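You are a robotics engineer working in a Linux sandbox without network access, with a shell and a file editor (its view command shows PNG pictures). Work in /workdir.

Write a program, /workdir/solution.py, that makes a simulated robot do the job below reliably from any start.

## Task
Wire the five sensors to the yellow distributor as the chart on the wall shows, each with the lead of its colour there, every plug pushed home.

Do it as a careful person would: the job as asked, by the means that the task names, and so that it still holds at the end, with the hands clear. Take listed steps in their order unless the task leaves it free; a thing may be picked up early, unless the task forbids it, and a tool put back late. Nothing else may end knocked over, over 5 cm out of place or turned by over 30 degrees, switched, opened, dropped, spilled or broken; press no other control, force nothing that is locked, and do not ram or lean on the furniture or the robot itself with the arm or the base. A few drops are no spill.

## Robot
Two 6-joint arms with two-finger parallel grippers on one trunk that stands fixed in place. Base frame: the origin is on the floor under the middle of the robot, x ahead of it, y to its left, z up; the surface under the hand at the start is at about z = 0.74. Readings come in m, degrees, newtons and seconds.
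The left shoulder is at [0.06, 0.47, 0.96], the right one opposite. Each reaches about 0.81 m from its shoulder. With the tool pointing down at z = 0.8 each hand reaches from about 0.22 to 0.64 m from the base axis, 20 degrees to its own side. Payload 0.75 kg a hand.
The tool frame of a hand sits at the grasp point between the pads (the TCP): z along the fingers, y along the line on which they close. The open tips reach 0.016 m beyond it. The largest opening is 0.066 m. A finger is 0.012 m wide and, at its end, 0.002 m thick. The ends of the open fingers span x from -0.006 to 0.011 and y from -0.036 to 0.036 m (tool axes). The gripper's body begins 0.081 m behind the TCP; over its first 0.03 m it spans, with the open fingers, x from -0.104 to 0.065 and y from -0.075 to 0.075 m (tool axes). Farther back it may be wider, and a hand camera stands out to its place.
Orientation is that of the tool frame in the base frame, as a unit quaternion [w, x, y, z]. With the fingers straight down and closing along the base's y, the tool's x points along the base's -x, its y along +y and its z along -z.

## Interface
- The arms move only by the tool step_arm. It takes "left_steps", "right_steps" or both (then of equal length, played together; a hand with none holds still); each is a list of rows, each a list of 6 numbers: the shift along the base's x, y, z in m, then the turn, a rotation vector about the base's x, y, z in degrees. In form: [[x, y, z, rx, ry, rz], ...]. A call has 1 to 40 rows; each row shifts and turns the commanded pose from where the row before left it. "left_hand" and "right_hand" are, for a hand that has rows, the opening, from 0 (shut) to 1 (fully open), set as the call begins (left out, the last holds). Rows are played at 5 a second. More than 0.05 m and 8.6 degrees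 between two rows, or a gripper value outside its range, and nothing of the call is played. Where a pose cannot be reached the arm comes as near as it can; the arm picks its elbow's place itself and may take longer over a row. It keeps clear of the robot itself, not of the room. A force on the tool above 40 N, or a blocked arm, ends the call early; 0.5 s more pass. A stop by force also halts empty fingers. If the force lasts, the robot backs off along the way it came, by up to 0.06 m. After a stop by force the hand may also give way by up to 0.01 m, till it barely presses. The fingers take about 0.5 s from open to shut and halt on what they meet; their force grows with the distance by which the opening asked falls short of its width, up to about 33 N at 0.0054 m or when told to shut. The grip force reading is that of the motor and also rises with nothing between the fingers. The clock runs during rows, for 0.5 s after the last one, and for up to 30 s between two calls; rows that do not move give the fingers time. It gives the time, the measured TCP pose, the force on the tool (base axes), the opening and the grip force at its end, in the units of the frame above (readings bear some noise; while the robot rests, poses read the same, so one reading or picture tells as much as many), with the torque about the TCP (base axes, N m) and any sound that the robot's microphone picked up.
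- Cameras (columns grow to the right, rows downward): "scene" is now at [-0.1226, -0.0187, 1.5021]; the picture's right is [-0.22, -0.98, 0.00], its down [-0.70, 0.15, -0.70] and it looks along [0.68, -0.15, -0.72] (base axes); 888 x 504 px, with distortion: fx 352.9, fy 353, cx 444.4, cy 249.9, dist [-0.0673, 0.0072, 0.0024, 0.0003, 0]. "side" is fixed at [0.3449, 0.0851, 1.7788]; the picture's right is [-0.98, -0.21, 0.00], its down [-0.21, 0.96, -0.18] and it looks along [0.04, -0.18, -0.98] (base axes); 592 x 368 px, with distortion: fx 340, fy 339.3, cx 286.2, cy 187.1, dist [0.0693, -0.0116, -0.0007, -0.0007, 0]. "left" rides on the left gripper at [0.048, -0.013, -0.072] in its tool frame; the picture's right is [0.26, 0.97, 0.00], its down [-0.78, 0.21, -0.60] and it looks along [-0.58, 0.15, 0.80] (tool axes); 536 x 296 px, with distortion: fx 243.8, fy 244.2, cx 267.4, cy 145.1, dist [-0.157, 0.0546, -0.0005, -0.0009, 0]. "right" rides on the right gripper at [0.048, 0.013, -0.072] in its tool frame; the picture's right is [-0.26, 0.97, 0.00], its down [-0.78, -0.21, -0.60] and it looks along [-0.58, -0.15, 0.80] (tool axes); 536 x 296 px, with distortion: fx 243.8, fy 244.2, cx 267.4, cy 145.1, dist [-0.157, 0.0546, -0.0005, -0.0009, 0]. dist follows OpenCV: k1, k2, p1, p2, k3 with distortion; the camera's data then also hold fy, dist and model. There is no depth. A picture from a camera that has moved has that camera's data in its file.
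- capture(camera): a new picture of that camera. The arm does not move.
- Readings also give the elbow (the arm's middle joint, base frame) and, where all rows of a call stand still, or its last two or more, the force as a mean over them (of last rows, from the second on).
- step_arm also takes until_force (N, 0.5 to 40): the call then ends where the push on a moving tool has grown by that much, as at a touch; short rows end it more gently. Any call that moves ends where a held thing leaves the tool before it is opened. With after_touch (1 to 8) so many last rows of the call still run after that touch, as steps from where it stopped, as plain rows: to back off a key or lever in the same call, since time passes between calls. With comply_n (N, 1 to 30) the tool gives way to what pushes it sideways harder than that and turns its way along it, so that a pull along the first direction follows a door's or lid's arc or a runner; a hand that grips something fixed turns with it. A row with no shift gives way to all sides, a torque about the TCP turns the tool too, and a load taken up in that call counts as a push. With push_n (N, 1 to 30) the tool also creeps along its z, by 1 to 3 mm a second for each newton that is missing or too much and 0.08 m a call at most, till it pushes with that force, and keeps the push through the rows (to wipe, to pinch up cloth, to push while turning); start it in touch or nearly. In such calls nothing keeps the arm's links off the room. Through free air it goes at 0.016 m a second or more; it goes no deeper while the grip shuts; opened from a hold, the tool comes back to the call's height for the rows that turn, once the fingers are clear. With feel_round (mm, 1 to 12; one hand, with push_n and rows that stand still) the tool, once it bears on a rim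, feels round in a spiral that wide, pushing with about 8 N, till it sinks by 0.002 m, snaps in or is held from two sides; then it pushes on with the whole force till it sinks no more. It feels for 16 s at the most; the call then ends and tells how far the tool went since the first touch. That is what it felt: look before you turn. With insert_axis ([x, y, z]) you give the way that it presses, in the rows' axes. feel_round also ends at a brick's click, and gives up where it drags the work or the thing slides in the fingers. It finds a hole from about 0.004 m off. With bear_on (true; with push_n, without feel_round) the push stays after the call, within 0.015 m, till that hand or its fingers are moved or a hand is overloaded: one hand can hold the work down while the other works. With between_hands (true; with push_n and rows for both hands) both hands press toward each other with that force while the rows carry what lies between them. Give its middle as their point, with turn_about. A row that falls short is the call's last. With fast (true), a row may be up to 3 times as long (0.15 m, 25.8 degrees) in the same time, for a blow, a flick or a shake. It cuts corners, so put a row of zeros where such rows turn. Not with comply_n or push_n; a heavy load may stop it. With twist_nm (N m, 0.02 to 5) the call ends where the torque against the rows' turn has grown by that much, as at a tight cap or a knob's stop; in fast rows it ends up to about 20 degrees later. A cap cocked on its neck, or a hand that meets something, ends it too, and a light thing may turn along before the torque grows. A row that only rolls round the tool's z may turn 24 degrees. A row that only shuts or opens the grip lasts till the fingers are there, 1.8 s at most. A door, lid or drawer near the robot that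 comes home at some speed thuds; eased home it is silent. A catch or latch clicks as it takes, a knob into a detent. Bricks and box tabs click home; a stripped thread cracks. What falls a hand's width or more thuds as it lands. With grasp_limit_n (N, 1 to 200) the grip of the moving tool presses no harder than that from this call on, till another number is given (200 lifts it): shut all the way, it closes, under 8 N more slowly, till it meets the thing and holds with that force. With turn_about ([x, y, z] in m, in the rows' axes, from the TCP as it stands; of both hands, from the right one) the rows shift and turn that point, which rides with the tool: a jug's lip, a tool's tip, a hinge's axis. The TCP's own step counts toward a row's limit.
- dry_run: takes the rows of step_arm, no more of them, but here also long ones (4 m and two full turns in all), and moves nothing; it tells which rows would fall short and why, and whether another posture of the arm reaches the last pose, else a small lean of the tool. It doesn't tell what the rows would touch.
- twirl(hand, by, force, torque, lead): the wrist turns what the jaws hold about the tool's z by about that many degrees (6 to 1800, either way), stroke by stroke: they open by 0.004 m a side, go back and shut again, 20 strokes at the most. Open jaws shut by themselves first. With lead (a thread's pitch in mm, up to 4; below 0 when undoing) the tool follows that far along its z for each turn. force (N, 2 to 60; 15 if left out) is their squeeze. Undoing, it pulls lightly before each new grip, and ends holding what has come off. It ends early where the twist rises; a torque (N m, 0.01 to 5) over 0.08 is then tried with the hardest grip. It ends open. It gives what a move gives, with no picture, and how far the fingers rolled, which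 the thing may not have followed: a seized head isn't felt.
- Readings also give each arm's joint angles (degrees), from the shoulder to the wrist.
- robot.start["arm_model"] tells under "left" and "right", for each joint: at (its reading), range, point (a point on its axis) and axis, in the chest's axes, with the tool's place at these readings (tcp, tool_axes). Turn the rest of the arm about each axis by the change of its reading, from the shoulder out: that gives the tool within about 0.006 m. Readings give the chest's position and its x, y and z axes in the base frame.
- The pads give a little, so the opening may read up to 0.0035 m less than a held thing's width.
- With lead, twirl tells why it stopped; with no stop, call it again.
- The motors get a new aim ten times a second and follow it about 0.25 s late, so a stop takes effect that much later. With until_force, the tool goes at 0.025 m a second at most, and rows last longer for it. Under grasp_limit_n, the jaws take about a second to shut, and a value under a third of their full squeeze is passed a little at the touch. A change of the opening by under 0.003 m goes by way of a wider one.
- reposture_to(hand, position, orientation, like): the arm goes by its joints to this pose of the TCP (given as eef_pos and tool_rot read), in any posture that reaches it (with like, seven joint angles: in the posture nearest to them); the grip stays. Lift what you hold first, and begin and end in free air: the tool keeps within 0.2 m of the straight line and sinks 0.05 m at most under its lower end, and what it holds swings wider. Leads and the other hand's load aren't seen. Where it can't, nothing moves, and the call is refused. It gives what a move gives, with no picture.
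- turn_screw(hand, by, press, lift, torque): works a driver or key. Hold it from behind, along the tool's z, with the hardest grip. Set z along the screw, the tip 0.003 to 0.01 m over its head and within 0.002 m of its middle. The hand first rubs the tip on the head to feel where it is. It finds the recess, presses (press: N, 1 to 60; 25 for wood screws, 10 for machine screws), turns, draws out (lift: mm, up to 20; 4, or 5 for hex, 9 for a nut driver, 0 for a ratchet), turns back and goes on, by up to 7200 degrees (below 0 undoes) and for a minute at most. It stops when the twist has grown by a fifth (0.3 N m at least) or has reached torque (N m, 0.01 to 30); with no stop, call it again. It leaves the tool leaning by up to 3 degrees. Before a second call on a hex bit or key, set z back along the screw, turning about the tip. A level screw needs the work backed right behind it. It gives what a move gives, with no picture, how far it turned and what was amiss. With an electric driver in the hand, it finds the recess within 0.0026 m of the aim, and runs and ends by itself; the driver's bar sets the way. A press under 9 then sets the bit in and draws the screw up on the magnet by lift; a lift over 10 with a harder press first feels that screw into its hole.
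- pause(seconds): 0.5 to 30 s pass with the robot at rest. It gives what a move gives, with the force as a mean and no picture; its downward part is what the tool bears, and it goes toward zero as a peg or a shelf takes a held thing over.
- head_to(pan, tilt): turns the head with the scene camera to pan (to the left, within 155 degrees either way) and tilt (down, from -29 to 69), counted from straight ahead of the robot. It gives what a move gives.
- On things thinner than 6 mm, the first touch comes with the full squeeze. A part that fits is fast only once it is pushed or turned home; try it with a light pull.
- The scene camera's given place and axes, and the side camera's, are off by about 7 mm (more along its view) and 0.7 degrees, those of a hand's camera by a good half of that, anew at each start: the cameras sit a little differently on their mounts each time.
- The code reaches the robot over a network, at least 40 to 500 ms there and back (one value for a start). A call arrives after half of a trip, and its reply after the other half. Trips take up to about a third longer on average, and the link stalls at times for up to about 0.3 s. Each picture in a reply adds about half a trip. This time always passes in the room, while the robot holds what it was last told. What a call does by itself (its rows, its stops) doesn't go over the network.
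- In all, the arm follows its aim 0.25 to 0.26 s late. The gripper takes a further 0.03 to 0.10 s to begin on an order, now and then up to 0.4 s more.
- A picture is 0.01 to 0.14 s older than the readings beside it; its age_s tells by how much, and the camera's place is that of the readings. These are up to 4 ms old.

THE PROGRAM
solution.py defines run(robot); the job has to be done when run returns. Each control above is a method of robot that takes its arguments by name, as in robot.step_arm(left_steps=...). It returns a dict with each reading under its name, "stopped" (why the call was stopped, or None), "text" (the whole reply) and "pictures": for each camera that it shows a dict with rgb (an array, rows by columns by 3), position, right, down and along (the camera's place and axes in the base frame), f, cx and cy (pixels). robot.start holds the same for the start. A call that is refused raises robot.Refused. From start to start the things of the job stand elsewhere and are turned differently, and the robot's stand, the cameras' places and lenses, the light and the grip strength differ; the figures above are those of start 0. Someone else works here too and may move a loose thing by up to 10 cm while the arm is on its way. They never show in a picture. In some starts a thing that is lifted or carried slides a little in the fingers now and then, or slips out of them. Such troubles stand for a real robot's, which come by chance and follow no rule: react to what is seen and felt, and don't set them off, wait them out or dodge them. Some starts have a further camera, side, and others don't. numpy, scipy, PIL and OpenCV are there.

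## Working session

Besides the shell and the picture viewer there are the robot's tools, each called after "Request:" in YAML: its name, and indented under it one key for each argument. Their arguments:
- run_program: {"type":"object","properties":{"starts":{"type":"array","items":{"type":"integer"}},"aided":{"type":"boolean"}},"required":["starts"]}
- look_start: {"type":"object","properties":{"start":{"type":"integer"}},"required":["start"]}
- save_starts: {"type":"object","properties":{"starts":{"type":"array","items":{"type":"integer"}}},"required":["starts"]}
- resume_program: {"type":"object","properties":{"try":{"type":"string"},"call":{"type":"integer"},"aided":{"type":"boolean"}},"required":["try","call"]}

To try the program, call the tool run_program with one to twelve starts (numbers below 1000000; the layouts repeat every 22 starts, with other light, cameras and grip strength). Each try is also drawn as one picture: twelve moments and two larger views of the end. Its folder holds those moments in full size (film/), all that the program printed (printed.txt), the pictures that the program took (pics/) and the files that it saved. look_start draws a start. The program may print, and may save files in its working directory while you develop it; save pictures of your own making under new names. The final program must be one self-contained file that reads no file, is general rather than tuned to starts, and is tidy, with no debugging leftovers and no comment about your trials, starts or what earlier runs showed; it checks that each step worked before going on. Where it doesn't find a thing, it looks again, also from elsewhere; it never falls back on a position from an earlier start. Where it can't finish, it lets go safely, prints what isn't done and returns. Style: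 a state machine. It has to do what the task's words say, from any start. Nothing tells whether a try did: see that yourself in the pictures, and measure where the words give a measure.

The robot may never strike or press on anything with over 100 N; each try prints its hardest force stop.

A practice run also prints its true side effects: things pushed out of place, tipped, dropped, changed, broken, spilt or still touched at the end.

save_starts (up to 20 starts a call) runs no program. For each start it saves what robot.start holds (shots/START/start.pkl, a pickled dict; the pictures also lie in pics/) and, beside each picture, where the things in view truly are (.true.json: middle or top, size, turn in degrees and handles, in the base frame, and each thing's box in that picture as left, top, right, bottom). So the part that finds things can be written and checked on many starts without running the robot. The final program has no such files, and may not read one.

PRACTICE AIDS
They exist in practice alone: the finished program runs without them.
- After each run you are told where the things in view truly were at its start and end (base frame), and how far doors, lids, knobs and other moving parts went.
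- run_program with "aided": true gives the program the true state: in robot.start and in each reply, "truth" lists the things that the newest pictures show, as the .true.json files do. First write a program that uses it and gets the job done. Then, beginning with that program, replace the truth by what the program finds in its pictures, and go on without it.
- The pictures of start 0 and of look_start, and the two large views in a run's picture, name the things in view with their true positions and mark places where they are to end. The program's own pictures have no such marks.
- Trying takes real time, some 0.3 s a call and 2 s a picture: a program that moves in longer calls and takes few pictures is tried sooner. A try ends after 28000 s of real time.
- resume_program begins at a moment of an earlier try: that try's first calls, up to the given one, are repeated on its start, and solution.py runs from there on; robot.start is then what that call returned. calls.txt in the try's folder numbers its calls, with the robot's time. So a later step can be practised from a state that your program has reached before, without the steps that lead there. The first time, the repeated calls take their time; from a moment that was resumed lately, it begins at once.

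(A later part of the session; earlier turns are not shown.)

Request:
run_program:
  starts: [2,4,5,6,8,9,10,11,13,14,15,16]
  aided: true

```text
start 2: the program ran to its end; ended at 1575 s after 734 calls; force stops 0; side effects: none; picture: runs/018_start2/film.png
truly, at the start (base frame, m): yellow lead middle [0.31, -0.335, 0.746]; yellow plug middle [0.229, -0.271, 0.746], turned -99.0 degrees; yellow plug middle [0.222, -0.316, 0.746], turned -99.0 degrees; blue lead middle [0.455, 0.129, 0.743]; blue plug middle [0.36, 0.162, 0.746], turned -96.0 degrees; blue plug middle [0.355, 0.117, 0.746], turned -96.0 degrees; orange lead middle [0.49, 0.004, 0.743]; orange plug middle [0.419, 0.062, 0.746], turned -130.0 degrees; orange plug middle [0.39, 0.026, 0.746], turned -130.0 degrees; grey lead middle [0.329, -0.406, 0.743]; grey plug middle [0.232, -0.431, 0.746], turned -63.0 degrees; grey plug middle [0.254, -0.472, 0.746], turned -63.0 degrees; black lead middle [0.326, 0.1, 0.743]; black plug middle [0.229, 0.12, 0.746], turned -89.0 degrees; black plug middle [0.23, 0.074, 0.746], turned -89.0 degrees
truly, at the end (base frame, m): yellow lead middle [0.445, -0.099, 0.833]; yellow plug middle [0.485, -0.174, 0.785], turned -85.0 degrees; yellow plug middle [0.369, -0.062, 0.795], turned -96.0 degrees; blue lead middle [0.428, -0.147, 0.79]; blue plug middle [0.369, -0.126, 0.789], turned -149.0 degrees; blue plug middle [0.484, -0.109, 0.787], turned -44.0 degrees; orange lead middle [0.467, -0.205, 0.804]; orange plug middle [0.484, -0.238, 0.786], turned -16.0 degrees; orange plug middle [0.369, -0.19, 0.783], turned 45.0 degrees; grey lead middle [0.456, -0.203, 0.816]; grey plug middle [0.484, -0.143, 0.787], turned -152.0 degrees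; grey plug middle [0.369, -0.254, 0.788], turned -94.0 degrees; black lead middle [0.439, -0.318, 0.781]; black plug middle [0.485, -0.269, 0.786], turned -34.0 degrees; black plug middle [0.369, -0.318, 0.785], turned -109.0 degrees; door middle [0.516, 0.799, 0.999], turned to 0.0 degrees (shut 0.0, open 100.0)
truly, parts that move: door turns from 0 (shut) to 100 (open) degrees: 0 at the start, 0 to 0 on the way, 0 at the end

start 4: the program ran to its end; ended at 1607 s after 793 calls; force stops 1, the hardest at 40 N; side effects: none; picture: runs/018_start4/film.png
truly, at the start (base frame, m): yellow lead middle [0.499, -0.409, 0.743]; yellow plug middle [0.408, -0.369, 0.746], turned -101.0 degrees; yellow plug middle [0.4, -0.414, 0.746], turned -101.0 degrees; blue lead middle [0.337, 0.042, 0.743]; blue plug middle [0.26, 0.024, 0.746], turned -93.0 degrees; blue plug middle [0.258, -0.022, 0.746], turned -92.0 degrees; orange lead middle [0.48, 0.003, 0.743]; orange plug middle [0.396, 0.048, 0.746], turned -113.0 degrees; orange plug middle [0.378, 0.006, 0.746], turned -113.0 degrees; grey lead middle [0.514, -0.601, 0.743]; grey plug middle [0.427, -0.553, 0.746], turned -106.0 degrees; grey plug middle [0.414, -0.597, 0.746], turned -106.0 degrees; black lead middle [0.553, 0.232, 0.743]; black plug middle [0.466, 0.279, 0.746], turned -105.0 degrees; black plug middle [0.454, 0.235, 0.746], turned -105.0 degrees
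truly, at the end (base frame, m): yellow lead middle [0.507, -0.089, 0.805]; yellow plug middle [0.534, -0.174, 0.785], turned -139.0 degrees; yellow plug middle [0.419, -0.062, 0.795], turned -94.0 degrees; blue lead middle [0.486, -0.095, 0.792]; blue plug middle [0.535, -0.111, 0.786], turned -119.0 degrees; blue plug middle [0.419, -0.126, 0.79], turned -92.0 degrees; orange lead middle [0.501, -0.23, 0.801]; orange plug middle [0.42, -0.19, 0.784], turned 126.0 degrees; orange plug middle [0.534, -0.238, 0.785], turned -15.0 degrees; grey lead middle [0.518, -0.233, 0.804]; grey plug middle [0.536, -0.142, 0.786], turned -85.0 degrees; grey plug middle [0.42, -0.254, 0.788], turned -92.0 degrees; black lead middle [0.465, -0.278, 0.83]; black plug middle [0.535, -0.269, 0.785], turned -116.0 degrees; black plug middle [0.418, -0.318, 0.786], turned -36.0 degrees; door middle [0.566, 0.799, 0.999], turned to 0.0 degrees (shut 0.0, open 100.0)
truly, parts that move: door turns from 0 (shut) to 100 (open) degrees: 0 at the start, 0 to 0 on the way, 0 at the end

start 5: the program ran to its end; ended at 1493 s after 767 calls; force stops 1, the hardest at 40 N; side effects: none; picture: runs/018_start5/film.png
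truly, at the start (base frame, m): yellow lead middle [0.325, -0.214, 0.747]; yellow plug middle [0.263, -0.161, 0.746], turned -62.0 degrees; yellow plug middle [0.285, -0.202, 0.746], turned -62.0 degrees; blue lead middle [0.458, 0.242, 0.743]; blue plug middle [0.359, 0.256, 0.746], turned -85.0 degrees; blue plug middle [0.363, 0.21, 0.746], turned -85.0 degrees; orange lead middle [0.434, 0.133, 0.743]; orange plug middle [0.338, 0.161, 0.746], turned -93.0 degrees; orange plug middle [0.336, 0.115, 0.746], turned -93.0 degrees; grey lead middle [0.475, -0.519, 0.743]; grey plug middle [0.407, -0.446, 0.746], turned -124.0 degrees; grey plug middle [0.382, -0.484, 0.746], turned -124.0 degrees; black lead middle [0.327, 0.219, 0.743]; black plug middle [0.239, 0.268, 0.746], turned -106.0 degrees; black plug middle [0.227, 0.223, 0.746], turned -106.0 degrees
truly, at the end (base frame, m): yellow lead middle [0.435, -0.018, 0.81]; yellow plug middle [0.369, 0.038, 0.795], turned -86.0 degrees; yellow plug middle [0.485, -0.074, 0.785], turned 2.0 degrees; blue lead middle [0.437, -0.06, 0.799]; blue plug middle [0.484, -0.01, 0.785], turned -152.0 degrees; blue plug middle [0.369, -0.026, 0.79], turned -92.0 degrees; orange lead middle [0.421, -0.131, 0.806]; orange plug middle [0.369, -0.089, 0.783], turned -111.0 degrees; orange plug middle [0.484, -0.138, 0.786], turned 26.0 degrees; grey lead middle [0.431, -0.071, 0.797]; grey plug middle [0.369, -0.154, 0.787], turned -90.0 degrees; grey plug middle [0.486, -0.041, 0.785], turned 34.0 degrees; black lead middle [0.409, -0.147, 0.82]; black plug middle [0.369, -0.218, 0.785], turned -89.0 degrees; black plug middle [0.485, -0.171, 0.786], turned -69.0 degrees; nozzle shaft middle [0.231, -0.815, 0.777],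 turned -90.0 degrees

start 6: the program ran to its end; ended at 1588 s after 756 calls; force stops 0; side effects: none; picture: runs/018_start6/film.png
truly, at the start (base frame, m): yellow lead middle [0.455, -0.338, 0.743]; yellow plug middle [0.354, -0.339, 0.746], turned -73.0 degrees; yellow plug middle [0.368, -0.383, 0.746], turned -73.0 degrees; blue lead middle [0.347, 0.154, 0.743]; blue plug middle [0.252, 0.185, 0.746], turned -95.0 degrees; blue plug middle [0.248, 0.14, 0.746], turned -95.0 degrees; orange lead middle [0.377, 0.046, 0.743]; orange plug middle [0.287, 0.072, 0.746], turned -104.0 degrees; orange plug middle [0.275, 0.027, 0.746], turned -104.0 degrees; grey lead middle [0.446, -0.53, 0.743]; grey plug middle [0.363, -0.474, 0.746], turned -111.0 degrees; grey plug middle [0.347, -0.517, 0.746], turned -111.0 degrees; black lead middle [0.389, 0.239, 0.743]; black plug middle [0.302, 0.286, 0.746], turned -105.0 degrees; black plug middle [0.29, 0.242, 0.746], turned -105.0 degrees
truly, at the end (base frame, m): yellow lead middle [0.446, -0.035, 0.814]; yellow plug middle [0.484, -0.124, 0.786], turned 175.0 degrees; yellow plug middle [0.369, -0.012, 0.795], turned -97.0 degrees; blue lead middle [0.443, -0.022, 0.827]; blue plug middle [0.369, -0.075, 0.789], turned -113.0 degrees; blue plug middle [0.486, -0.06, 0.786], turned -31.0 degrees; orange lead middle [0.432, -0.126, 0.795]; orange plug middle [0.37, -0.14, 0.784], turned -100.0 degrees; orange plug middle [0.485, -0.187, 0.786], turned -15.0 degrees; grey lead middle [0.411, -0.126, 0.787]; grey plug middle [0.369, -0.204, 0.788], turned -85.0 degrees; grey plug middle [0.485, -0.093, 0.786], turned 20.0 degrees; black lead middle [0.418, -0.193, 0.824]; black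 plug middle [0.369, -0.268, 0.785], turned -10.0 degrees; black plug middle [0.485, -0.22, 0.785], turned 35.0 degrees; door middle [0.516, 0.849, 0.999], turned to 0.0 degrees (shut 0.0, open 100.0)
truly, parts that move: door turns from 0 (shut) to 100 (open) degrees: 0 at the start, 0 to 0 on the way, 0 at the end

start 8: the program ran to its end; ended at 1769 s after 910 calls; force stops 2, the hardest at 40 N; side effects: none; picture: runs/018_start8/film.png
truly, at the start (base frame, m): yellow lead middle [0.371, -0.28, 0.743]; yellow plug middle [0.282, -0.235, 0.746], turned -102.0 degrees; yellow plug middle [0.272, -0.28, 0.746], turned -102.0 degrees; blue lead middle [0.36, 0.163, 0.743]; blue plug middle [0.288, 0.194, 0.746], turned -129.0 degrees; blue plug middle [0.259, 0.159, 0.746], turned -129.0 degrees; orange lead middle [0.496, 0.1, 0.743]; orange plug middle [0.411, 0.141, 0.746], turned -113.0 degrees; orange plug middle [0.393, 0.099, 0.746], turned -113.0 degrees; grey lead middle [0.53, -0.411, 0.743]; grey plug middle [0.43, -0.41, 0.746], turned -77.0 degrees; grey plug middle [0.44, -0.455, 0.746], turned -77.0 degrees; black lead middle [0.386, 0.37, 0.743]; black plug middle [0.288, 0.355, 0.746], turned -68.0 degrees; black plug middle [0.305, 0.312, 0.746], turned -68.0 degrees
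truly, at the end (base frame, m): yellow lead middle [0.486, -0.017, 0.808]; yellow plug middle [0.536, -0.073, 0.786], turned -83.0 degrees; yellow plug middle [0.419, 0.038, 0.795], turned -80.0 degrees; blue lead middle [0.476, -0.021, 0.792]; blue plug middle [0.419, -0.027, 0.791], turned -101.0 degrees; blue plug middle [0.534, -0.009, 0.786], turned -45.0 degrees; orange lead middle [0.469, -0.129, 0.809]; orange plug middle [0.419, -0.089, 0.784], turned -116.0 degrees; orange plug middle [0.535, -0.138, 0.785], turned 34.0 degrees; grey lead middle [0.473, -0.066, 0.813]; grey plug middle [0.42, -0.154, 0.787], turned -88.0 degrees; grey plug middle [0.536, -0.042, 0.786], turned -11.0 degrees; black lead middle [0.472, -0.155, 0.81]; black plug middle [0.536, -0.17, 0.786], turned -164.0 degrees; black plug middle [0.419, -0.218, 0.785], turned -170.0 degrees; nozzle shaft middle [0.281, -0.815, 0.777], turned -90.0 degrees

start 9: the program ran to its end; ended at 1487 s after 666 calls; force stops 1, the hardest at 40 N; side effects: none; picture: runs/018_start9/film.png
truly, at the start (base frame, m): yellow lead middle [0.493, -0.317, 0.743]; yellow plug middle [0.404, -0.264, 0.746], turned -112.0 degrees; yellow plug middle [0.397, -0.313, 0.746], turned -107.0 degrees; blue lead middle [0.35, 0.204, 0.743]; blue plug middle [0.251, 0.218, 0.746], turned -85.0 degrees; blue plug middle [0.255, 0.172, 0.746], turned -85.0 degrees; orange lead middle [0.377, 0.101, 0.743]; orange plug middle [0.286, 0.135, 0.746], turned -101.0 degrees; orange plug middle [0.277, 0.09, 0.746], turned -101.0 degrees; grey lead middle [0.397, -0.372, 0.743]; grey plug middle [0.298, -0.383, 0.746], turned -70.0 degrees; grey plug middle [0.313, -0.426, 0.746],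 turned -70.0 degrees; black lead middle [0.391, 0.289, 0.743]; black plug middle [0.303, 0.335, 0.746], turned -104.0 degrees; black plug middle [0.292, 0.291, 0.746], turned -104.0 degrees
truly, at the end (base frame, m): yellow lead middle [0.498, 0.002, 0.836]; yellow plug middle [0.534, -0.074, 0.785], turned -100.0 degrees; yellow plug middle [0.419, 0.038, 0.795], turned -80.0 degrees; blue lead middle [0.493, 0.006, 0.791]; blue plug middle [0.419, -0.026, 0.789], turned -100.0 degrees; blue plug middle [0.536, -0.01, 0.786], turned -130.0 degrees; orange lead middle [0.476, -0.113, 0.794]; orange plug middle [0.419, -0.09, 0.783], turned -111.0 degrees; orange plug middle [0.534, -0.139, 0.789], turned 117.0 degrees; grey lead middle [0.508, -0.126, 0.807]; grey plug middle [0.535, -0.042, 0.786], turned -160.0 degrees; grey plug middle [0.418, -0.155, 0.788], turned -84.0 degrees; black lead middle [0.486, -0.217, 0.789]; black plug middle [0.419, -0.218, 0.785], turned -90.0 degrees; black plug middle [0.534, -0.171, 0.786], turned 36.0 degrees; nozzle shaft middle [0.281, -0.815, 0.777], turned -90.0 degrees

start 10: the program ran to its end; ended at 1502 s after 730 calls; force stops 2, the hardest at 54 N; side effects: none; picture: runs/018_start10/film.png
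truly, at the start (base frame, m): yellow lead middle [0.301, -0.222, 0.744]; yellow plug middle [0.238, -0.145, 0.746], turned -126.0 degrees; yellow plug middle [0.211, -0.182, 0.746], turned -126.0 degrees; blue lead middle [0.422, 0.267, 0.743]; blue plug middle [0.323, 0.273, 0.746], turned -81.0 degrees; blue plug middle [0.33, 0.228, 0.746], turned -81.0 degrees; orange lead middle [0.394, 0.16, 0.743]; orange plug middle [0.297, 0.181, 0.746], turned -89.0 degrees; orange plug middle [0.298, 0.135, 0.746], turned -89.0 degrees; grey lead middle [0.473, -0.367, 0.743]; grey plug middle [0.373, -0.362, 0.746], turned -80.0 degrees; grey plug middle [0.381, -0.407, 0.746], turned -80.0 degrees; black lead middle [0.361, 0.34, 0.743]; black plug middle [0.264, 0.358, 0.746], turned -87.0 degrees; black plug middle [0.266, 0.312, 0.746], turned -87.0 degrees
truly, at the end (base frame, m): yellow lead middle [0.382, 0.016, 0.801]; yellow plug middle [0.435, -0.023, 0.789], turned -132.0 degrees; yellow plug middle [0.319, 0.087, 0.796], turned -56.0 degrees; blue lead middle [0.396, 0.058, 0.793]; blue plug middle [0.32, 0.025, 0.79], turned 132.0 degrees; blue plug middle [0.435, 0.041, 0.786], turned -94.0 degrees; orange lead middle [0.407, -0.06, 0.802]; orange plug middle [0.436, -0.087, 0.786], turned -123.0 degrees; orange plug middle [0.319, -0.04, 0.783], turned 68.0 degrees; grey lead middle [0.4, -0.033, 0.802]; grey plug middle [0.319, -0.103, 0.788], turned -110.0 degrees; grey plug middle [0.434, 0.007, 0.786], turned 2.0 degrees; black lead middle [0.371, -0.104, 0.837]; black plug middle [0.319, -0.169, 0.786], turned -129.0 degrees; black plug middle [0.434, -0.121, 0.786], turned 32.0 degrees; nozzle shaft middle [0.181, -0.765, 0.777], turned -90.0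 degrees

start 11: the program ran to its end; ended at 1448 s after 705 calls; force stops 3, the hardest at 40 N; side effects: none; picture: runs/018_start11/film.png
truly, at the start (base frame, m): yellow lead middle [0.408, -0.241, 0.743]; yellow plug middle [0.313, -0.212, 0.746], turned -94.0 degrees; yellow plug middle [0.309, -0.258, 0.746], turned -94.0 degrees; blue lead middle [0.346, 0.222, 0.743]; blue plug middle [0.271, 0.288, 0.746], turned -118.0 degrees; blue plug middle [0.249, 0.248, 0.746], turned -118.0 degrees; orange lead middle [0.284, 0.111, 0.743]; orange plug middle [0.206, 0.084, 0.746], turned -82.0 degrees; orange plug middle [0.213, 0.039, 0.746], turned -82.0 degrees; grey lead middle [0.444, -0.363, 0.743]; grey plug middle [0.344, -0.357, 0.746], turned -80.0 degrees; grey plug middle [0.352, -0.402, 0.746], turned -80.0 degrees; black lead middle [0.342, 0.362, 0.743]; black plug middle [0.254, 0.407, 0.746], turned -104.0 degrees; black plug middle [0.243, 0.363, 0.746], turned -104.0 degrees
truly, at the end (base frame, m): yellow lead middle [0.353, 0.064, 0.792]; yellow plug middle [0.271, 0.155, 0.747], turned 38.0 degrees; yellow plug middle [0.369, 0.088, 0.796], turned -65.0 degrees; blue lead middle [0.459, 0.035, 0.801]; blue plug middle [0.368, 0.025, 0.791], turned -126.0 degrees; blue plug middle [0.486, 0.039, 0.786], turned -16.0 degrees; orange lead middle [0.285, 0.111, 0.743]; orange plug middle [0.206, 0.084, 0.746], turned -82.0 degrees; orange plug middle [0.213, 0.039, 0.746], turned -82.0 degrees; grey lead middle [0.454, -0.039, 0.803]; grey plug middle [0.485, 0.008, 0.787], turned -3.0 degrees; grey plug middle [0.37, -0.103, 0.788], turned -144.0 degrees; black lead middle [0.342, 0.362, 0.743]; black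 plug middle [0.254, 0.407, 0.746], turned -104.0 degrees; black plug middle [0.243, 0.363, 0.746], turned -104.0 degrees; nozzle shaft middle [0.231, -0.765, 0.777], turned -90.0 degrees

start 13: the program ran to its end; ended at 1740 s after 834 calls; force stops 0; side effects: none; picture: runs/018_start13/film.png
truly, at the start (base frame, m): yellow lead middle [0.322, -0.253, 0.746]; yellow plug middle [0.23, -0.208, 0.746], turned -78.0 degrees; yellow plug middle [0.239, -0.253, 0.746], turned -78.0 degrees; blue lead middle [0.458, 0.255, 0.743]; blue plug middle [0.359, 0.244, 0.746], turned -70.0 degrees; blue plug middle [0.374, 0.201, 0.746], turned -70.0 degrees; orange lead middle [0.316, 0.097, 0.743]; orange plug middle [0.232, 0.135, 0.746], turned -114.0 degrees; orange plug middle [0.213, 0.093, 0.746], turned -114.0 degrees; grey lead middle [0.32, -0.489, 0.743]; grey plug middle [0.25, -0.418, 0.746], turned -122.0 degrees; grey plug middle [0.225, -0.456, 0.746], turned -122.0 degrees; black lead middle [0.377, 0.38, 0.743]; black plug middle [0.278, 0.369, 0.746], turned -70.0 degrees; black plug middle [0.293, 0.326, 0.746], turned -70.0 degrees
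truly, at the end (base frame, m): yellow lead middle [0.394, -0.022, 0.806]; yellow plug middle [0.319, 0.039, 0.795], turned -158.0 degrees; yellow plug middle [0.436, -0.073, 0.786], turned -3.0 degrees; blue lead middle [0.398, -0.066, 0.815]; blue plug middle [0.318, -0.027, 0.79], turned 174.0 degrees; blue plug middle [0.435, -0.011, 0.786], turned 74.0 degrees; orange lead middle [0.401, -0.119, 0.798]; orange plug middle [0.319, -0.09, 0.783], turned -113.0 degrees; orange plug middle [0.434, -0.138, 0.785], turned -125.0 degrees; grey lead middle [0.364, -0.066, 0.787]; grey plug middle [0.319, -0.154, 0.787], turned -125.0 degrees; grey plug middle [0.435, -0.042, 0.786], turned 42.0 degrees; black lead middle [0.365, -0.171, 0.791]; black plug middle [0.435, -0.171, 0.786], turned -148.0 degrees; black plug middle [0.319, -0.218, 0.785], turned 1.0 degrees; nozzle shaft middle [0.181, -0.815, 0.777], turned -90.0 degrees

start 14: the program ran to its end; ended at 1408 s after 698 calls; force stops 0; side effects: none; picture: runs/018_start14/film.png
truly, at the start (base frame, m): yellow lead middle [0.368, -0.369, 0.743]; yellow plug middle [0.272, -0.329, 0.746], turned -84.0 degrees; yellow plug middle [0.277, -0.375, 0.746], turned -84.0 degrees; blue lead middle [0.352, 0.082, 0.745]; blue plug middle [0.256, 0.057, 0.746], turned -59.0 degrees; blue plug middle [0.279, 0.017, 0.746], turned -59.0 degrees; orange lead middle [0.435, 0.119, 0.743]; orange plug middle [0.337, 0.099, 0.746], turned -66.0 degrees; orange plug middle [0.356, 0.058, 0.746], turned -66.0 degrees; grey lead middle [0.567, -0.543, 0.743]; grey plug middle [0.469, -0.524, 0.746], turned -88.0 degrees; grey plug middle [0.47, -0.57, 0.746], turned -88.0 degrees; black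 lead middle [0.554, 0.195, 0.743]; black plug middle [0.461, 0.23, 0.746], turned -98.0 degrees; black plug middle [0.455, 0.185, 0.746], turned -98.0 degrees
truly, at the end (base frame, m): yellow lead middle [0.497, -0.096, 0.821]; yellow plug middle [0.535, -0.174, 0.785], turned -134.0 degrees; yellow plug middle [0.419, -0.062, 0.795], turned -95.0 degrees; blue lead middle [0.494, -0.158, 0.799]; blue plug middle [0.536, -0.11, 0.786], turned -40.0 degrees; blue plug middle [0.419, -0.126, 0.789], turned -130.0 degrees; orange lead middle [0.492, -0.185, 0.84]; orange plug middle [0.535, -0.237, 0.786], turned -10.0 degrees; orange plug middle [0.419, -0.19, 0.783], turned -55.0 degrees; grey lead middle [0.468, -0.194, 0.828]; grey plug middle [0.534, -0.142, 0.786], turned -104.0 degrees; grey plug middle [0.419, -0.254, 0.788], turned -90.0 degrees; black lead middle [0.474, -0.258, 0.79]; black plug middle [0.42, -0.318, 0.786], turned -104.0 degrees; black plug middle [0.536, -0.269, 0.786], turned 17.0 degrees; door middle [0.566, 0.799, 0.999], turned to 0.0 degrees (shut 0.0, open 100.0)
truly, parts that move: door turns from 0 (shut) to 100 (open) degrees: 0 at the start, 0 to 0 on the way, 0 at the end

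start 15: the program ran to its end; ended at 1446 s after 720 calls; force stops 0; side effects: none; picture: runs/018_start15/film.png
truly, at the start (base frame, m): yellow lead middle [0.305, -0.29, 0.743]; yellow plug middle [0.222, -0.231, 0.746], turned -103.0 degrees; yellow plug middle [0.212, -0.276, 0.746], turned -103.0 degrees; blue lead middle [0.383, 0.236, 0.743]; blue plug middle [0.283, 0.234, 0.746], turned -76.0 degrees; blue plug middle [0.294, 0.19, 0.746], turned -76.0 degrees; orange lead middle [0.304, 0.1, 0.743]; orange plug middle [0.21, 0.128, 0.746], turned -96.0 degrees; orange plug middle [0.205, 0.082, 0.746], turned -96.0 degrees; grey lead middle [0.404, -0.459, 0.743]; grey plug middle [0.317, -0.41, 0.746], turned -107.0 degrees; grey plug middle [0.304, -0.454, 0.746], turned -107.0 degrees; black lead middle [0.428, 0.337, 0.743]; black plug middle [0.331, 0.356, 0.746], turned -88.0 degrees; black plug middle [0.332, 0.311, 0.746], turned -88.0 degrees
truly, at the end (base frame, m): yellow lead middle [0.403, 0.007, 0.821]; yellow plug middle [0.319, 0.037, 0.796], turned -180.0 degrees; yellow plug middle [0.435, -0.074, 0.785], turned 5.0 degrees; blue lead middle [0.4, -0.069, 0.815]; blue plug middle [0.436, -0.011, 0.786], turned -110.0 degrees; blue plug middle [0.32, -0.027, 0.791], turned -127.0 degrees; orange lead middle [0.303, 0.1, 0.743]; orange plug middle [0.209, 0.128, 0.746], turned -97.0 degrees; orange plug middle [0.204, 0.082, 0.746], turned -96.0 degrees; grey lead middle [0.408, -0.111, 0.805]; grey plug middle [0.319, -0.154, 0.787], turned -118.0 degrees; grey plug middle [0.435, -0.043, 0.786], turned -5.0 degrees; black lead middle [0.428, 0.337, 0.743]; black plug middle [0.331, 0.356, 0.746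], turned -88.0 degrees; black plug middle [0.332, 0.311, 0.746], turned -88.0 degrees; nozzle shaft middle [0.181, -0.815, 0.777], turned -90.0 degrees

start 16: the program ran to its end; ended at 1239 s after 601 calls; force stops 1, the hardest at 40 N; side effects: none; picture: runs/018_start16/film.png
truly, at the start (base frame, m): yellow lead middle [0.336, -0.171, 0.744]; yellow plug middle [0.275, -0.092, 0.746], turned -128.0 degrees; yellow plug middle [0.247, -0.129, 0.746], turned -128.0 degrees; blue lead middle [0.387, 0.338, 0.743]; blue plug middle [0.286, 0.34, 0.746], turned -75.0 degrees; blue plug middle [0.298, 0.295, 0.746], turned -75.0 degrees; orange lead middle [0.285, 0.153, 0.743]; orange plug middle [0.22, 0.143, 0.746], turned -105.0 degrees; orange plug middle [0.208, 0.099, 0.746], turned -105.0 degrees; grey lead middle [0.496, -0.36, 0.743]; grey plug middle [0.412, -0.306, 0.746], turned -109.0 degrees; grey plug middle [0.397, -0.35, 0.746], turned -109.0 degrees; black lead middle [0.493, 0.391, 0.743]; black plug middle [0.397, 0.42, 0.746], turned -93.0 degrees; black plug middle [0.395, 0.374, 0.746], turned -93.0 degrees
truly, at the end (base frame, m): yellow lead middle [0.394, 0.213, 0.784]; yellow plug middle [0.419, 0.223, 0.746], turned 130.0 degrees; yellow plug middle [0.37, 0.138, 0.796], turned -58.0 degrees; blue lead middle [0.445, 0.122, 0.806]; blue plug middle [0.369, 0.074, 0.789], turned -123.0 degrees; blue plug middle [0.485, 0.09, 0.785], turned -88.0 degrees; orange lead middle [0.285, 0.153, 0.743]; orange plug middle [0.22, 0.143, 0.746], turned -105.0 degrees; orange plug middle [0.208, 0.099, 0.746], turned -105.0 degrees; grey lead middle [0.46, -0.021, 0.824]; grey plug middle [0.37, -0.054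, 0.788], turned 65.0 degrees; grey plug middle [0.484, 0.058, 0.786], turned -74.0 degrees; black lead middle [0.493, 0.391, 0.743]; black plug middle [0.397, 0.42, 0.746], turned -93.0 degrees; black plug middle [0.395, 0.374, 0.746], turned -93.0 degrees; nozzle shaft middle [0.231, -0.715, 0.777], turned -90.0 degrees
```

```bash
cd /workdir && cat dev/lg.sh && cat src/7_job.py
```

```text
#!/bin/bash
# compact log
grep -v " options \|== plan\|== take\|\] width\|== calibrate\|== carry\|== insert\|the right went\|the left went\|== reseat\|\] near\|\] eased" /workdir/runs/$1/log.txt | sed 's/Plug(//; s/ score=//; s/[()]//g; s/\[ /[/g; s/\(depth [^]]*\]\).*/\1/' | cut -c1-${2:-150}


# ---------------------------------------------------------------- the job

MOST_STEPS = 450
MOST_SETBACKS = 40
MOST_TILT = np.radians(59)
MOST_PRESSES = 3
STEEP_LEANS = np.radians([85, 75, 65, 55])


class Job:
    """The state machine.  Each state does one step, checks it and gives the next state."""

    def __init__(self, robot):
        self.cell = Cell(robot)
        self.wiring = {}
        self.setbacks = Counter()
        self.colour = self.planner = None
        self.socket = self.anchor = None    # where the plug in hand goes, and where the lead's other plug is in
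        self.spots, self.plugs = [], []     # where to look for the lead's free plugs, and those found
        self.plug = self.grip = self.then = None
        self.held = self.azimuth = self.other_end = None
        self.looks = 0                      # pictures taken in this search
        self.uppermost = None               # the lead that was lifted last, and so lies over all others
        self.bare, self.lookouts = None, []  # the panel as it looked without plugs, from the head and from the hands
        self.doubtful, self.pressed = [], Counter()

    def run(self):
        state = self.survey
        for _ in range(MOST_STEPS):
            try:
                state = state()
            except Setback as setback:
                print(f"Setback: {setback}.")
                self.setbacks[self.colour] += 1
                state = self.recover
            if state is None or sum(self.setbacks.values()) > MOST_SETBACKS:
                break
        self.free_hands()
        for colour in LEAD_COLOURS:
            if not self.wiring or self.open_ends(colour):
                print(f"Not done: the {colour} lead is not plugged in at both ends.")
            elif set(self.wiring[colour]) & set(self.doubtful):
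                print(f"Not done: a plug of the {colour} lead is not seen to be all the way in.")

    # Helpers

    @property
    def room(self):
        return self.cell.room

    @property
    def arm(self):
        return self.grip.arm

    def open_ends(self, colour):
        return [socket for socket in self.wiring[colour] if socket not in self.room.plugged]

    def aim_at(self, socket):
        other, = set(self.wiring[self.colour]) - {socket}
        self.socket, self.anchor = socket, other if other in self.room.plugged else None

    def fits_socket(self):
        """Whether the plug, as it is held, can be pushed into its socket with the hand well over the other leads."""
        return (0.017 < stands_out(self.held) < 0.034 and self.held.direction[0] < np.sin(MOST_TILT)
                and insertion_options(self.arm, self.held, self.socket)[1].max() > -0.2)

    def search_from(self, hints):
        """Sets the search going: first where the free plugs are thought to be, then all over the table."""
        low, high = self.room.table_corners()
        spots = grid([0.26, high[0] - 0.09], np.linspace(low[1] + 0.14, high[1] - 0.11, 6), [LYING_Z])
        if self.anchor is not None:
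            spots = spots[length(spots - self.room.socket(self.anchor)) < 0.33]
        centre = hints[0] if hints else self.room.socket(self.socket)
        self.spots = hints + sorted(spots, key=lambda spot: length(spot - centre))
        self.looks = 0
        return self.find

    def take_standing(self, socket, leans):
        """Grips the plug in a socket, which from then on counts as open; tells whether a plug was there."""
        self.colour = self.room.plugged.pop(socket)
        self.aim_at(socket)
        self.grip, self.azimuth = self.planner.standing_grip(socket, leans)
        print("standing", self.arm.side, np.degrees([self.grip.lean, self.azimuth]))
        try:
            self.cell.use(self.arm)
            self.held = grip_standing(self.grip, socket, self.azimuth)
        except Setback:
            self.room.plugged[socket] = self.colour
            raise
        if self.held is None:
            back_off(self.arm)
        return self.held is not None

    def free_hands(self):
        """Lays down what is held, opens the hands and takes them out of the way, as far as that goes."""
        for arm in self.cell.arms.values() if self.room else ():
            if arm.holding:
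                with suppress(Setback):
                    place = self.planner.reseating_place(arm, arm.joints(), self.anchor, self.other_end)
                    if place is None:
                        arm.touch_down(0.3)
                    else:
                        lay_flat(Grip(arm), place, 0.9)
            with suppress(Setback):
                if arm.read("width") < 0.05 or arm.pose()[0][2] < 0.85:
                    let_go(arm, 0.03 * (UP - arm.pose()[1][:, 2]))
                arm.rest()

    # States

    def survey(self):
        self.wiring = self.cell.survey()
        return self.calibrate

    def calibrate(self):
        for arm in sorted(self.cell.arms.values(), key=lambda arm: length(SHOULDER[arm.side] - self.room.socket(8))):
            if self.cell.calibration.agreeing(arm.side) < 5:
                self.cell.calibrate(arm)
        return self.choose if self.bare else self.memorise

    def memorise(self):
        """Notes how the empty sockets look from the places from which the plugs will be inspected."""
        self.lookouts = []
        for arm, joints in self.cell.lookouts():
            with suppress(Setback):
                self.lookouts.append((arm, joints, clear_mouths(self.cell.look_from(arm, joints), self.room)))
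        self.bare = self.cell.overview()
        return self.choose

    def choose(self):
        """Checks that no plug has come out, and picks the next lead and socket.

        The leads go from left to right along the distributor, which keeps the hand out of the finished cables.
        One that gives trouble waits for the others, much sooner if it hasn't been lifted yet.
        """
        waiting = [colour for colour in self.wiring if self.open_ends(colour)]
        if not waiting:
            return self.inspect
        view = self.cell.overview()
        empty = look_unchanged(self.bare, view, self.room.socket(slice(None)))
        self.doubtful = [socket for socket in self.room.plugged if empty[socket] and self.pressed[socket] < 2]
        if self.doubtful:
            return self.press
        self.colour = min(waiting, key=lambda colour: (self.setbacks[colour] // (12 if colour == self.uppermost else 3),
                                                       colour != self.uppermost, self.wiring[colour][1]))
        self.planner = Planner(self.cell, view, self.colour, self.setbacks[self.colour])
        hints = self.room.traces(deepcopy(view), self.colour)
        ends = self.open_ends(self.colour)
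        if len(ends) == 2:
            ends = max(ends, ends[::-1], key=lambda order: self.planner.first_merit(*order, hints[0]))
        self.aim_at(ends[0])
        if self.anchor is not None and self.setbacks[self.colour] % 5 == 4:
            return self.unplug
        return self.search_from(hints)

    def find(self):
        """Looks for the lead's free plugs at the next spot, with a hand's camera."""
        if not self.spots:
            if self.anchor is not None and self.colour == self.uppermost:
                return self.unplug
            raise Setback(f"no plug of the {self.colour} lead is found where it can be gripped")
        spot = self.spots.pop(0)
        view = self.cell.look_down(spot, (-0.4, 0.1)[self.looks % 2] + self.planner.chance())
        plugs = [] if view is None else self.room.plugs_in(view, self.colour, spot - 0.17, spot + 0.17)
        print("seen", spot[:2], [(plug.at(GRIP_STATION)[:2], round(float(plug.score), 2)) for plug in plugs])
        least = max(0.27, 0.5 - 0.06 * self.setbacks[self.colour] - 0.06 * min(self.looks, 2))
        self.looks += 1
        if plugs and 0.27 < plugs[0].score <= least and self.looks < 3:
            self.spots.insert(0, plugs[0].at(GRIP_STATION))
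        plugs = [plug for plug in plugs if plug.score > max(least, 0.7 * plugs[0].score)]
        self.plugs = [fit_lying(view, plug) for plug in plugs[:len(self.open_ends(self.colour))]]
        for plug in self.plugs:
            plug.score = finger_room(view, plug)
        return self.plan if self.plugs else self.find

    def plan(self):
        """Chooses a plug and a grip: a slanted one if it can be had, else one that leads to it."""
        for self.plug, self.grip, then in self.planner.grips(self.plugs, self.socket)[:12]:
            joints = self.grip.joints(self.plug)
            self.other_end = self.plug.at(0.15) if self.anchor is None else self.room.socket(self.anchor)
            if then == "carry":
                self.then = self.carry
            elif then == "reseat" and self.planner.reseating_place(self.arm, joints, self.anchor, self.other_end):
                self.then = self.reseat
            elif self.planner.handing_place(self.grip.squared(), joints, self.anchor, self.socket):
                self.then = self.hand_on
            else:
                continue
            return self.take
        return self.find

    def take(self):
        print("take", self.arm.side, np.degrees([self.grip.lean, self.grip.skew]), self.grip.flipped, self.plug, self.then.__name__)
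        self.cell.use(self.arm)
        self.plug = approach_plug(self.grip, self.colour, self.plug)
        self.held = shut_on_plug(self.grip, self.colour, self.plug)
        self.grip = self.grip.squared()
        if self.anchor is None:
            self.uppermost = self.colour
        else:
            self.arm.anchor = self.room.socket(self.anchor) + 0.037 * UP
        return self.then

    def reseat(self):
        """Changes to the slanted hold: lays the plug flat with the hand at that slant, loosens the grip and shuts it."""
        place = self.planner.reseating_place(self.arm, self.arm.joints(), self.anchor, self.other_end)
        if place is None:
            raise Setback(f"there is no place to turn the {self.colour} plug in the fingers")
        print("reseat at", place)
        self.grip = Grip(self.arm)
        self.planner.use(place)
        lay_flat(self.grip, place, 0.82 if length(place.tip - self.arm.pose()[0]) < 0.1 else 0.9)
        self.arm.holding = False
        self.arm.hold(3, opening=0.016)
        self.arm.hold(4, opening=0.0, grasp_limit_n=FULL_GRIP)
        self.arm.holding = 0.009 < self.arm.read("width") < 0.013
        if self.arm.holding:
            self.held = held_plug(self.arm, self.arm.look(), self.grip.hold())
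            print("reseated", self.held.tip * 1e3, self.held.direction, self.held.score, stands_out(self.held), self.arm.read("gripper_force"))
            if self.fits_socket():
                return self.carry
        let_go(self.arm, 0.04 * UP)
        self.setbacks[self.colour] += 1
        return self.search_from([place.at(GRIP_STATION)])

    def hand_on(self):
        """Leaves the plug where the other arm, or another grip, can take it."""
        place = self.planner.handing_place(self.grip, self.arm.joints(), self.anchor, self.socket)
        if place is None:
            raise Setback(f"there is no place to leave the {self.colour} plug")
        print("hand on at", place)
        self.planner.use(place)
        floor = 0.9
        if self.anchor is None:
            start, free = self.planner.hanging(self.arm, place.at(0.25), self.grip.pose(place)[1],
                                               -0.055 * place.direction - 0.325 * UP)
            if free:
                trail(self.arm, start, self.grip.joints(place, 0.04))
                floor = 0.0
        lay_flat(self.grip, place, floor)
        let_go(self.arm, 0.04 * UP)
        return self.search_from([place.at(GRIP_STATION)])

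    def carry(self):
        """Takes the held plug, turned upright, over its socket."""
        azimuths, ease = insertion_options(self.arm, self.held, self.socket)
        axes = upright_axes(self.held, azimuths)
        goals = inverse(self.arm.side, self.room.socket(self.socket) + 0.03 * UP - axes @ self.held.tip, axes)
        turn = np.nan_to_num(np.abs(goals - self.arm.joints()).max(-1))
        tangle = insertion_tangle(self.arm, self.held, self.socket, azimuths)
        best = (np.minimum(ease, 0.7) - 3 * tangle - 0.1 * turn - 0.2 * np.abs(azimuths - self.planner.chance())).argmax()
        self.azimuth = azimuths[best]
        print("carry", np.degrees(self.azimuth), ease[best], tangle[best], np.degrees(goals[best] - self.arm.joints()))
        if ease[best] < -0.3:
            return self.reseat
        if self.anchor is None:
            second, = set(self.wiring[self.colour]) - {self.socket}
            place, start = self.planner.landing(self.arm, self.held, self.azimuth, self.socket, second)
            print("landing", place)
            trail(self.arm, start, goals[best])
            self.other_end = place.at(GRIP_STATION)
        else:
            self.arm.travel(goals[best], floor=0.9, stride=0.025)
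        return self.insert

    def insert(self):
        """Sets the pin over the hole by sight, feels for it if need be, and pushes till the plug snaps in."""
        for ahead in (0.0, -0.002, 0.002):
            self.held = held_plug(self.arm, self.arm.look(), self.held)
            print("hover", self.held.tip * 1e3, self.held.direction, self.held.score, np.degrees(self.azimuth))
            if not self.fits_socket():
                return self.reseat
            azimuths, ease = insertion_options(self.arm, self.held, self.socket)
            self.azimuth = azimuths[(np.minimum(ease, 0.3) - 0.8 * np.abs(azimuths - self.azimuth)).argmax()]
            self.held, mouth = line_up(self.arm, self.held, self.socket, self.azimuth)
            if not self.fits_socket():
                return self.reseat
            axes = upright_axes(self.held, self.azimuth)
            start = mouth + ahead * heading(self.azimuth) - axes @ self.held.tip
            self.arm.settle(start + 0.004 * UP, axes, 0.001)
            if push_home(self.arm, start):
                return self.release
            self.arm.shift((start[2] + 0.03 - self.arm.pose()[0][2]) * UP, stride=0.008)
        raise Setback(f"the {self.colour} plug doesn't go in")

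    def release(self):
        self.room.plugged[self.socket] = self.colour
        back_off(self.arm)
        if not self.open_ends(self.colour):
            return self.choose
        self.aim_at(*self.open_ends(self.colour))
        return self.search_from([self.other_end])

    def unplug(self):
        """Pulls the plugged end out again, so that the lead can be lifted and its free plug laid anew."""
        self.setbacks[self.colour] += 1
        self.planner.setbacks += 1
        if not self.take_standing(self.anchor, [SLANT]):
            return self.choose
        self.other_end = self.room.socket(self.socket)
        self.uppermost = self.colour
        self.arm.shift(0.035 * UP, stride=0.004)
        return self.carry

    def inspect(self):
        """Measures, from all lookouts together, how far each plug stands over its seat."""
        looks = {socket: [] for socket in self.room.plugged}
        for arm, joints, mouths in self.lookouts:
            with suppress(Setback):
                view = self.cell.look_from(arm, joints)
                for socket in looks.keys() & mouths.keys():
                    looks[socket].append((view, mouths[socket]))
        self.doubtful = [socket for socket in looks if not is_home(looks[socket], self.pressed[socket])]
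        print("doubtful", self.doubtful, list(looks))
        return self.press if any(self.pressed[socket] < MOST_PRESSES for socket in self.doubtful) else None

    def press(self):
        """Grips the next doubtful plug from above and pushes it home again; with none there, the socket is open."""
        self.doubtful = [socket for socket in self.doubtful if self.pressed[socket] < MOST_PRESSES]
        if not self.doubtful:
            return self.choose
        socket = self.doubtful.pop()
        self.pressed[socket] += 1
        if self.take_standing(socket, STEEP_LEANS):
            self.room.plugged[socket] = self.colour
            height = self.arm.pose()[0][2]
            self.arm.hold(8, push_n=16, insert_axis=DOWNWARD)
            print("pressed", (height - self.arm.pose()[0][2]) * 1e3)
            back_off(self.arm)
        else:
            self.pressed[socket] = 0
        return self.press

    def recover(self):
        self.free_hands()
        if not self.wiring:
            return self.survey
        return self.calibrate


def run(robot):
    Job(robot).run()
```

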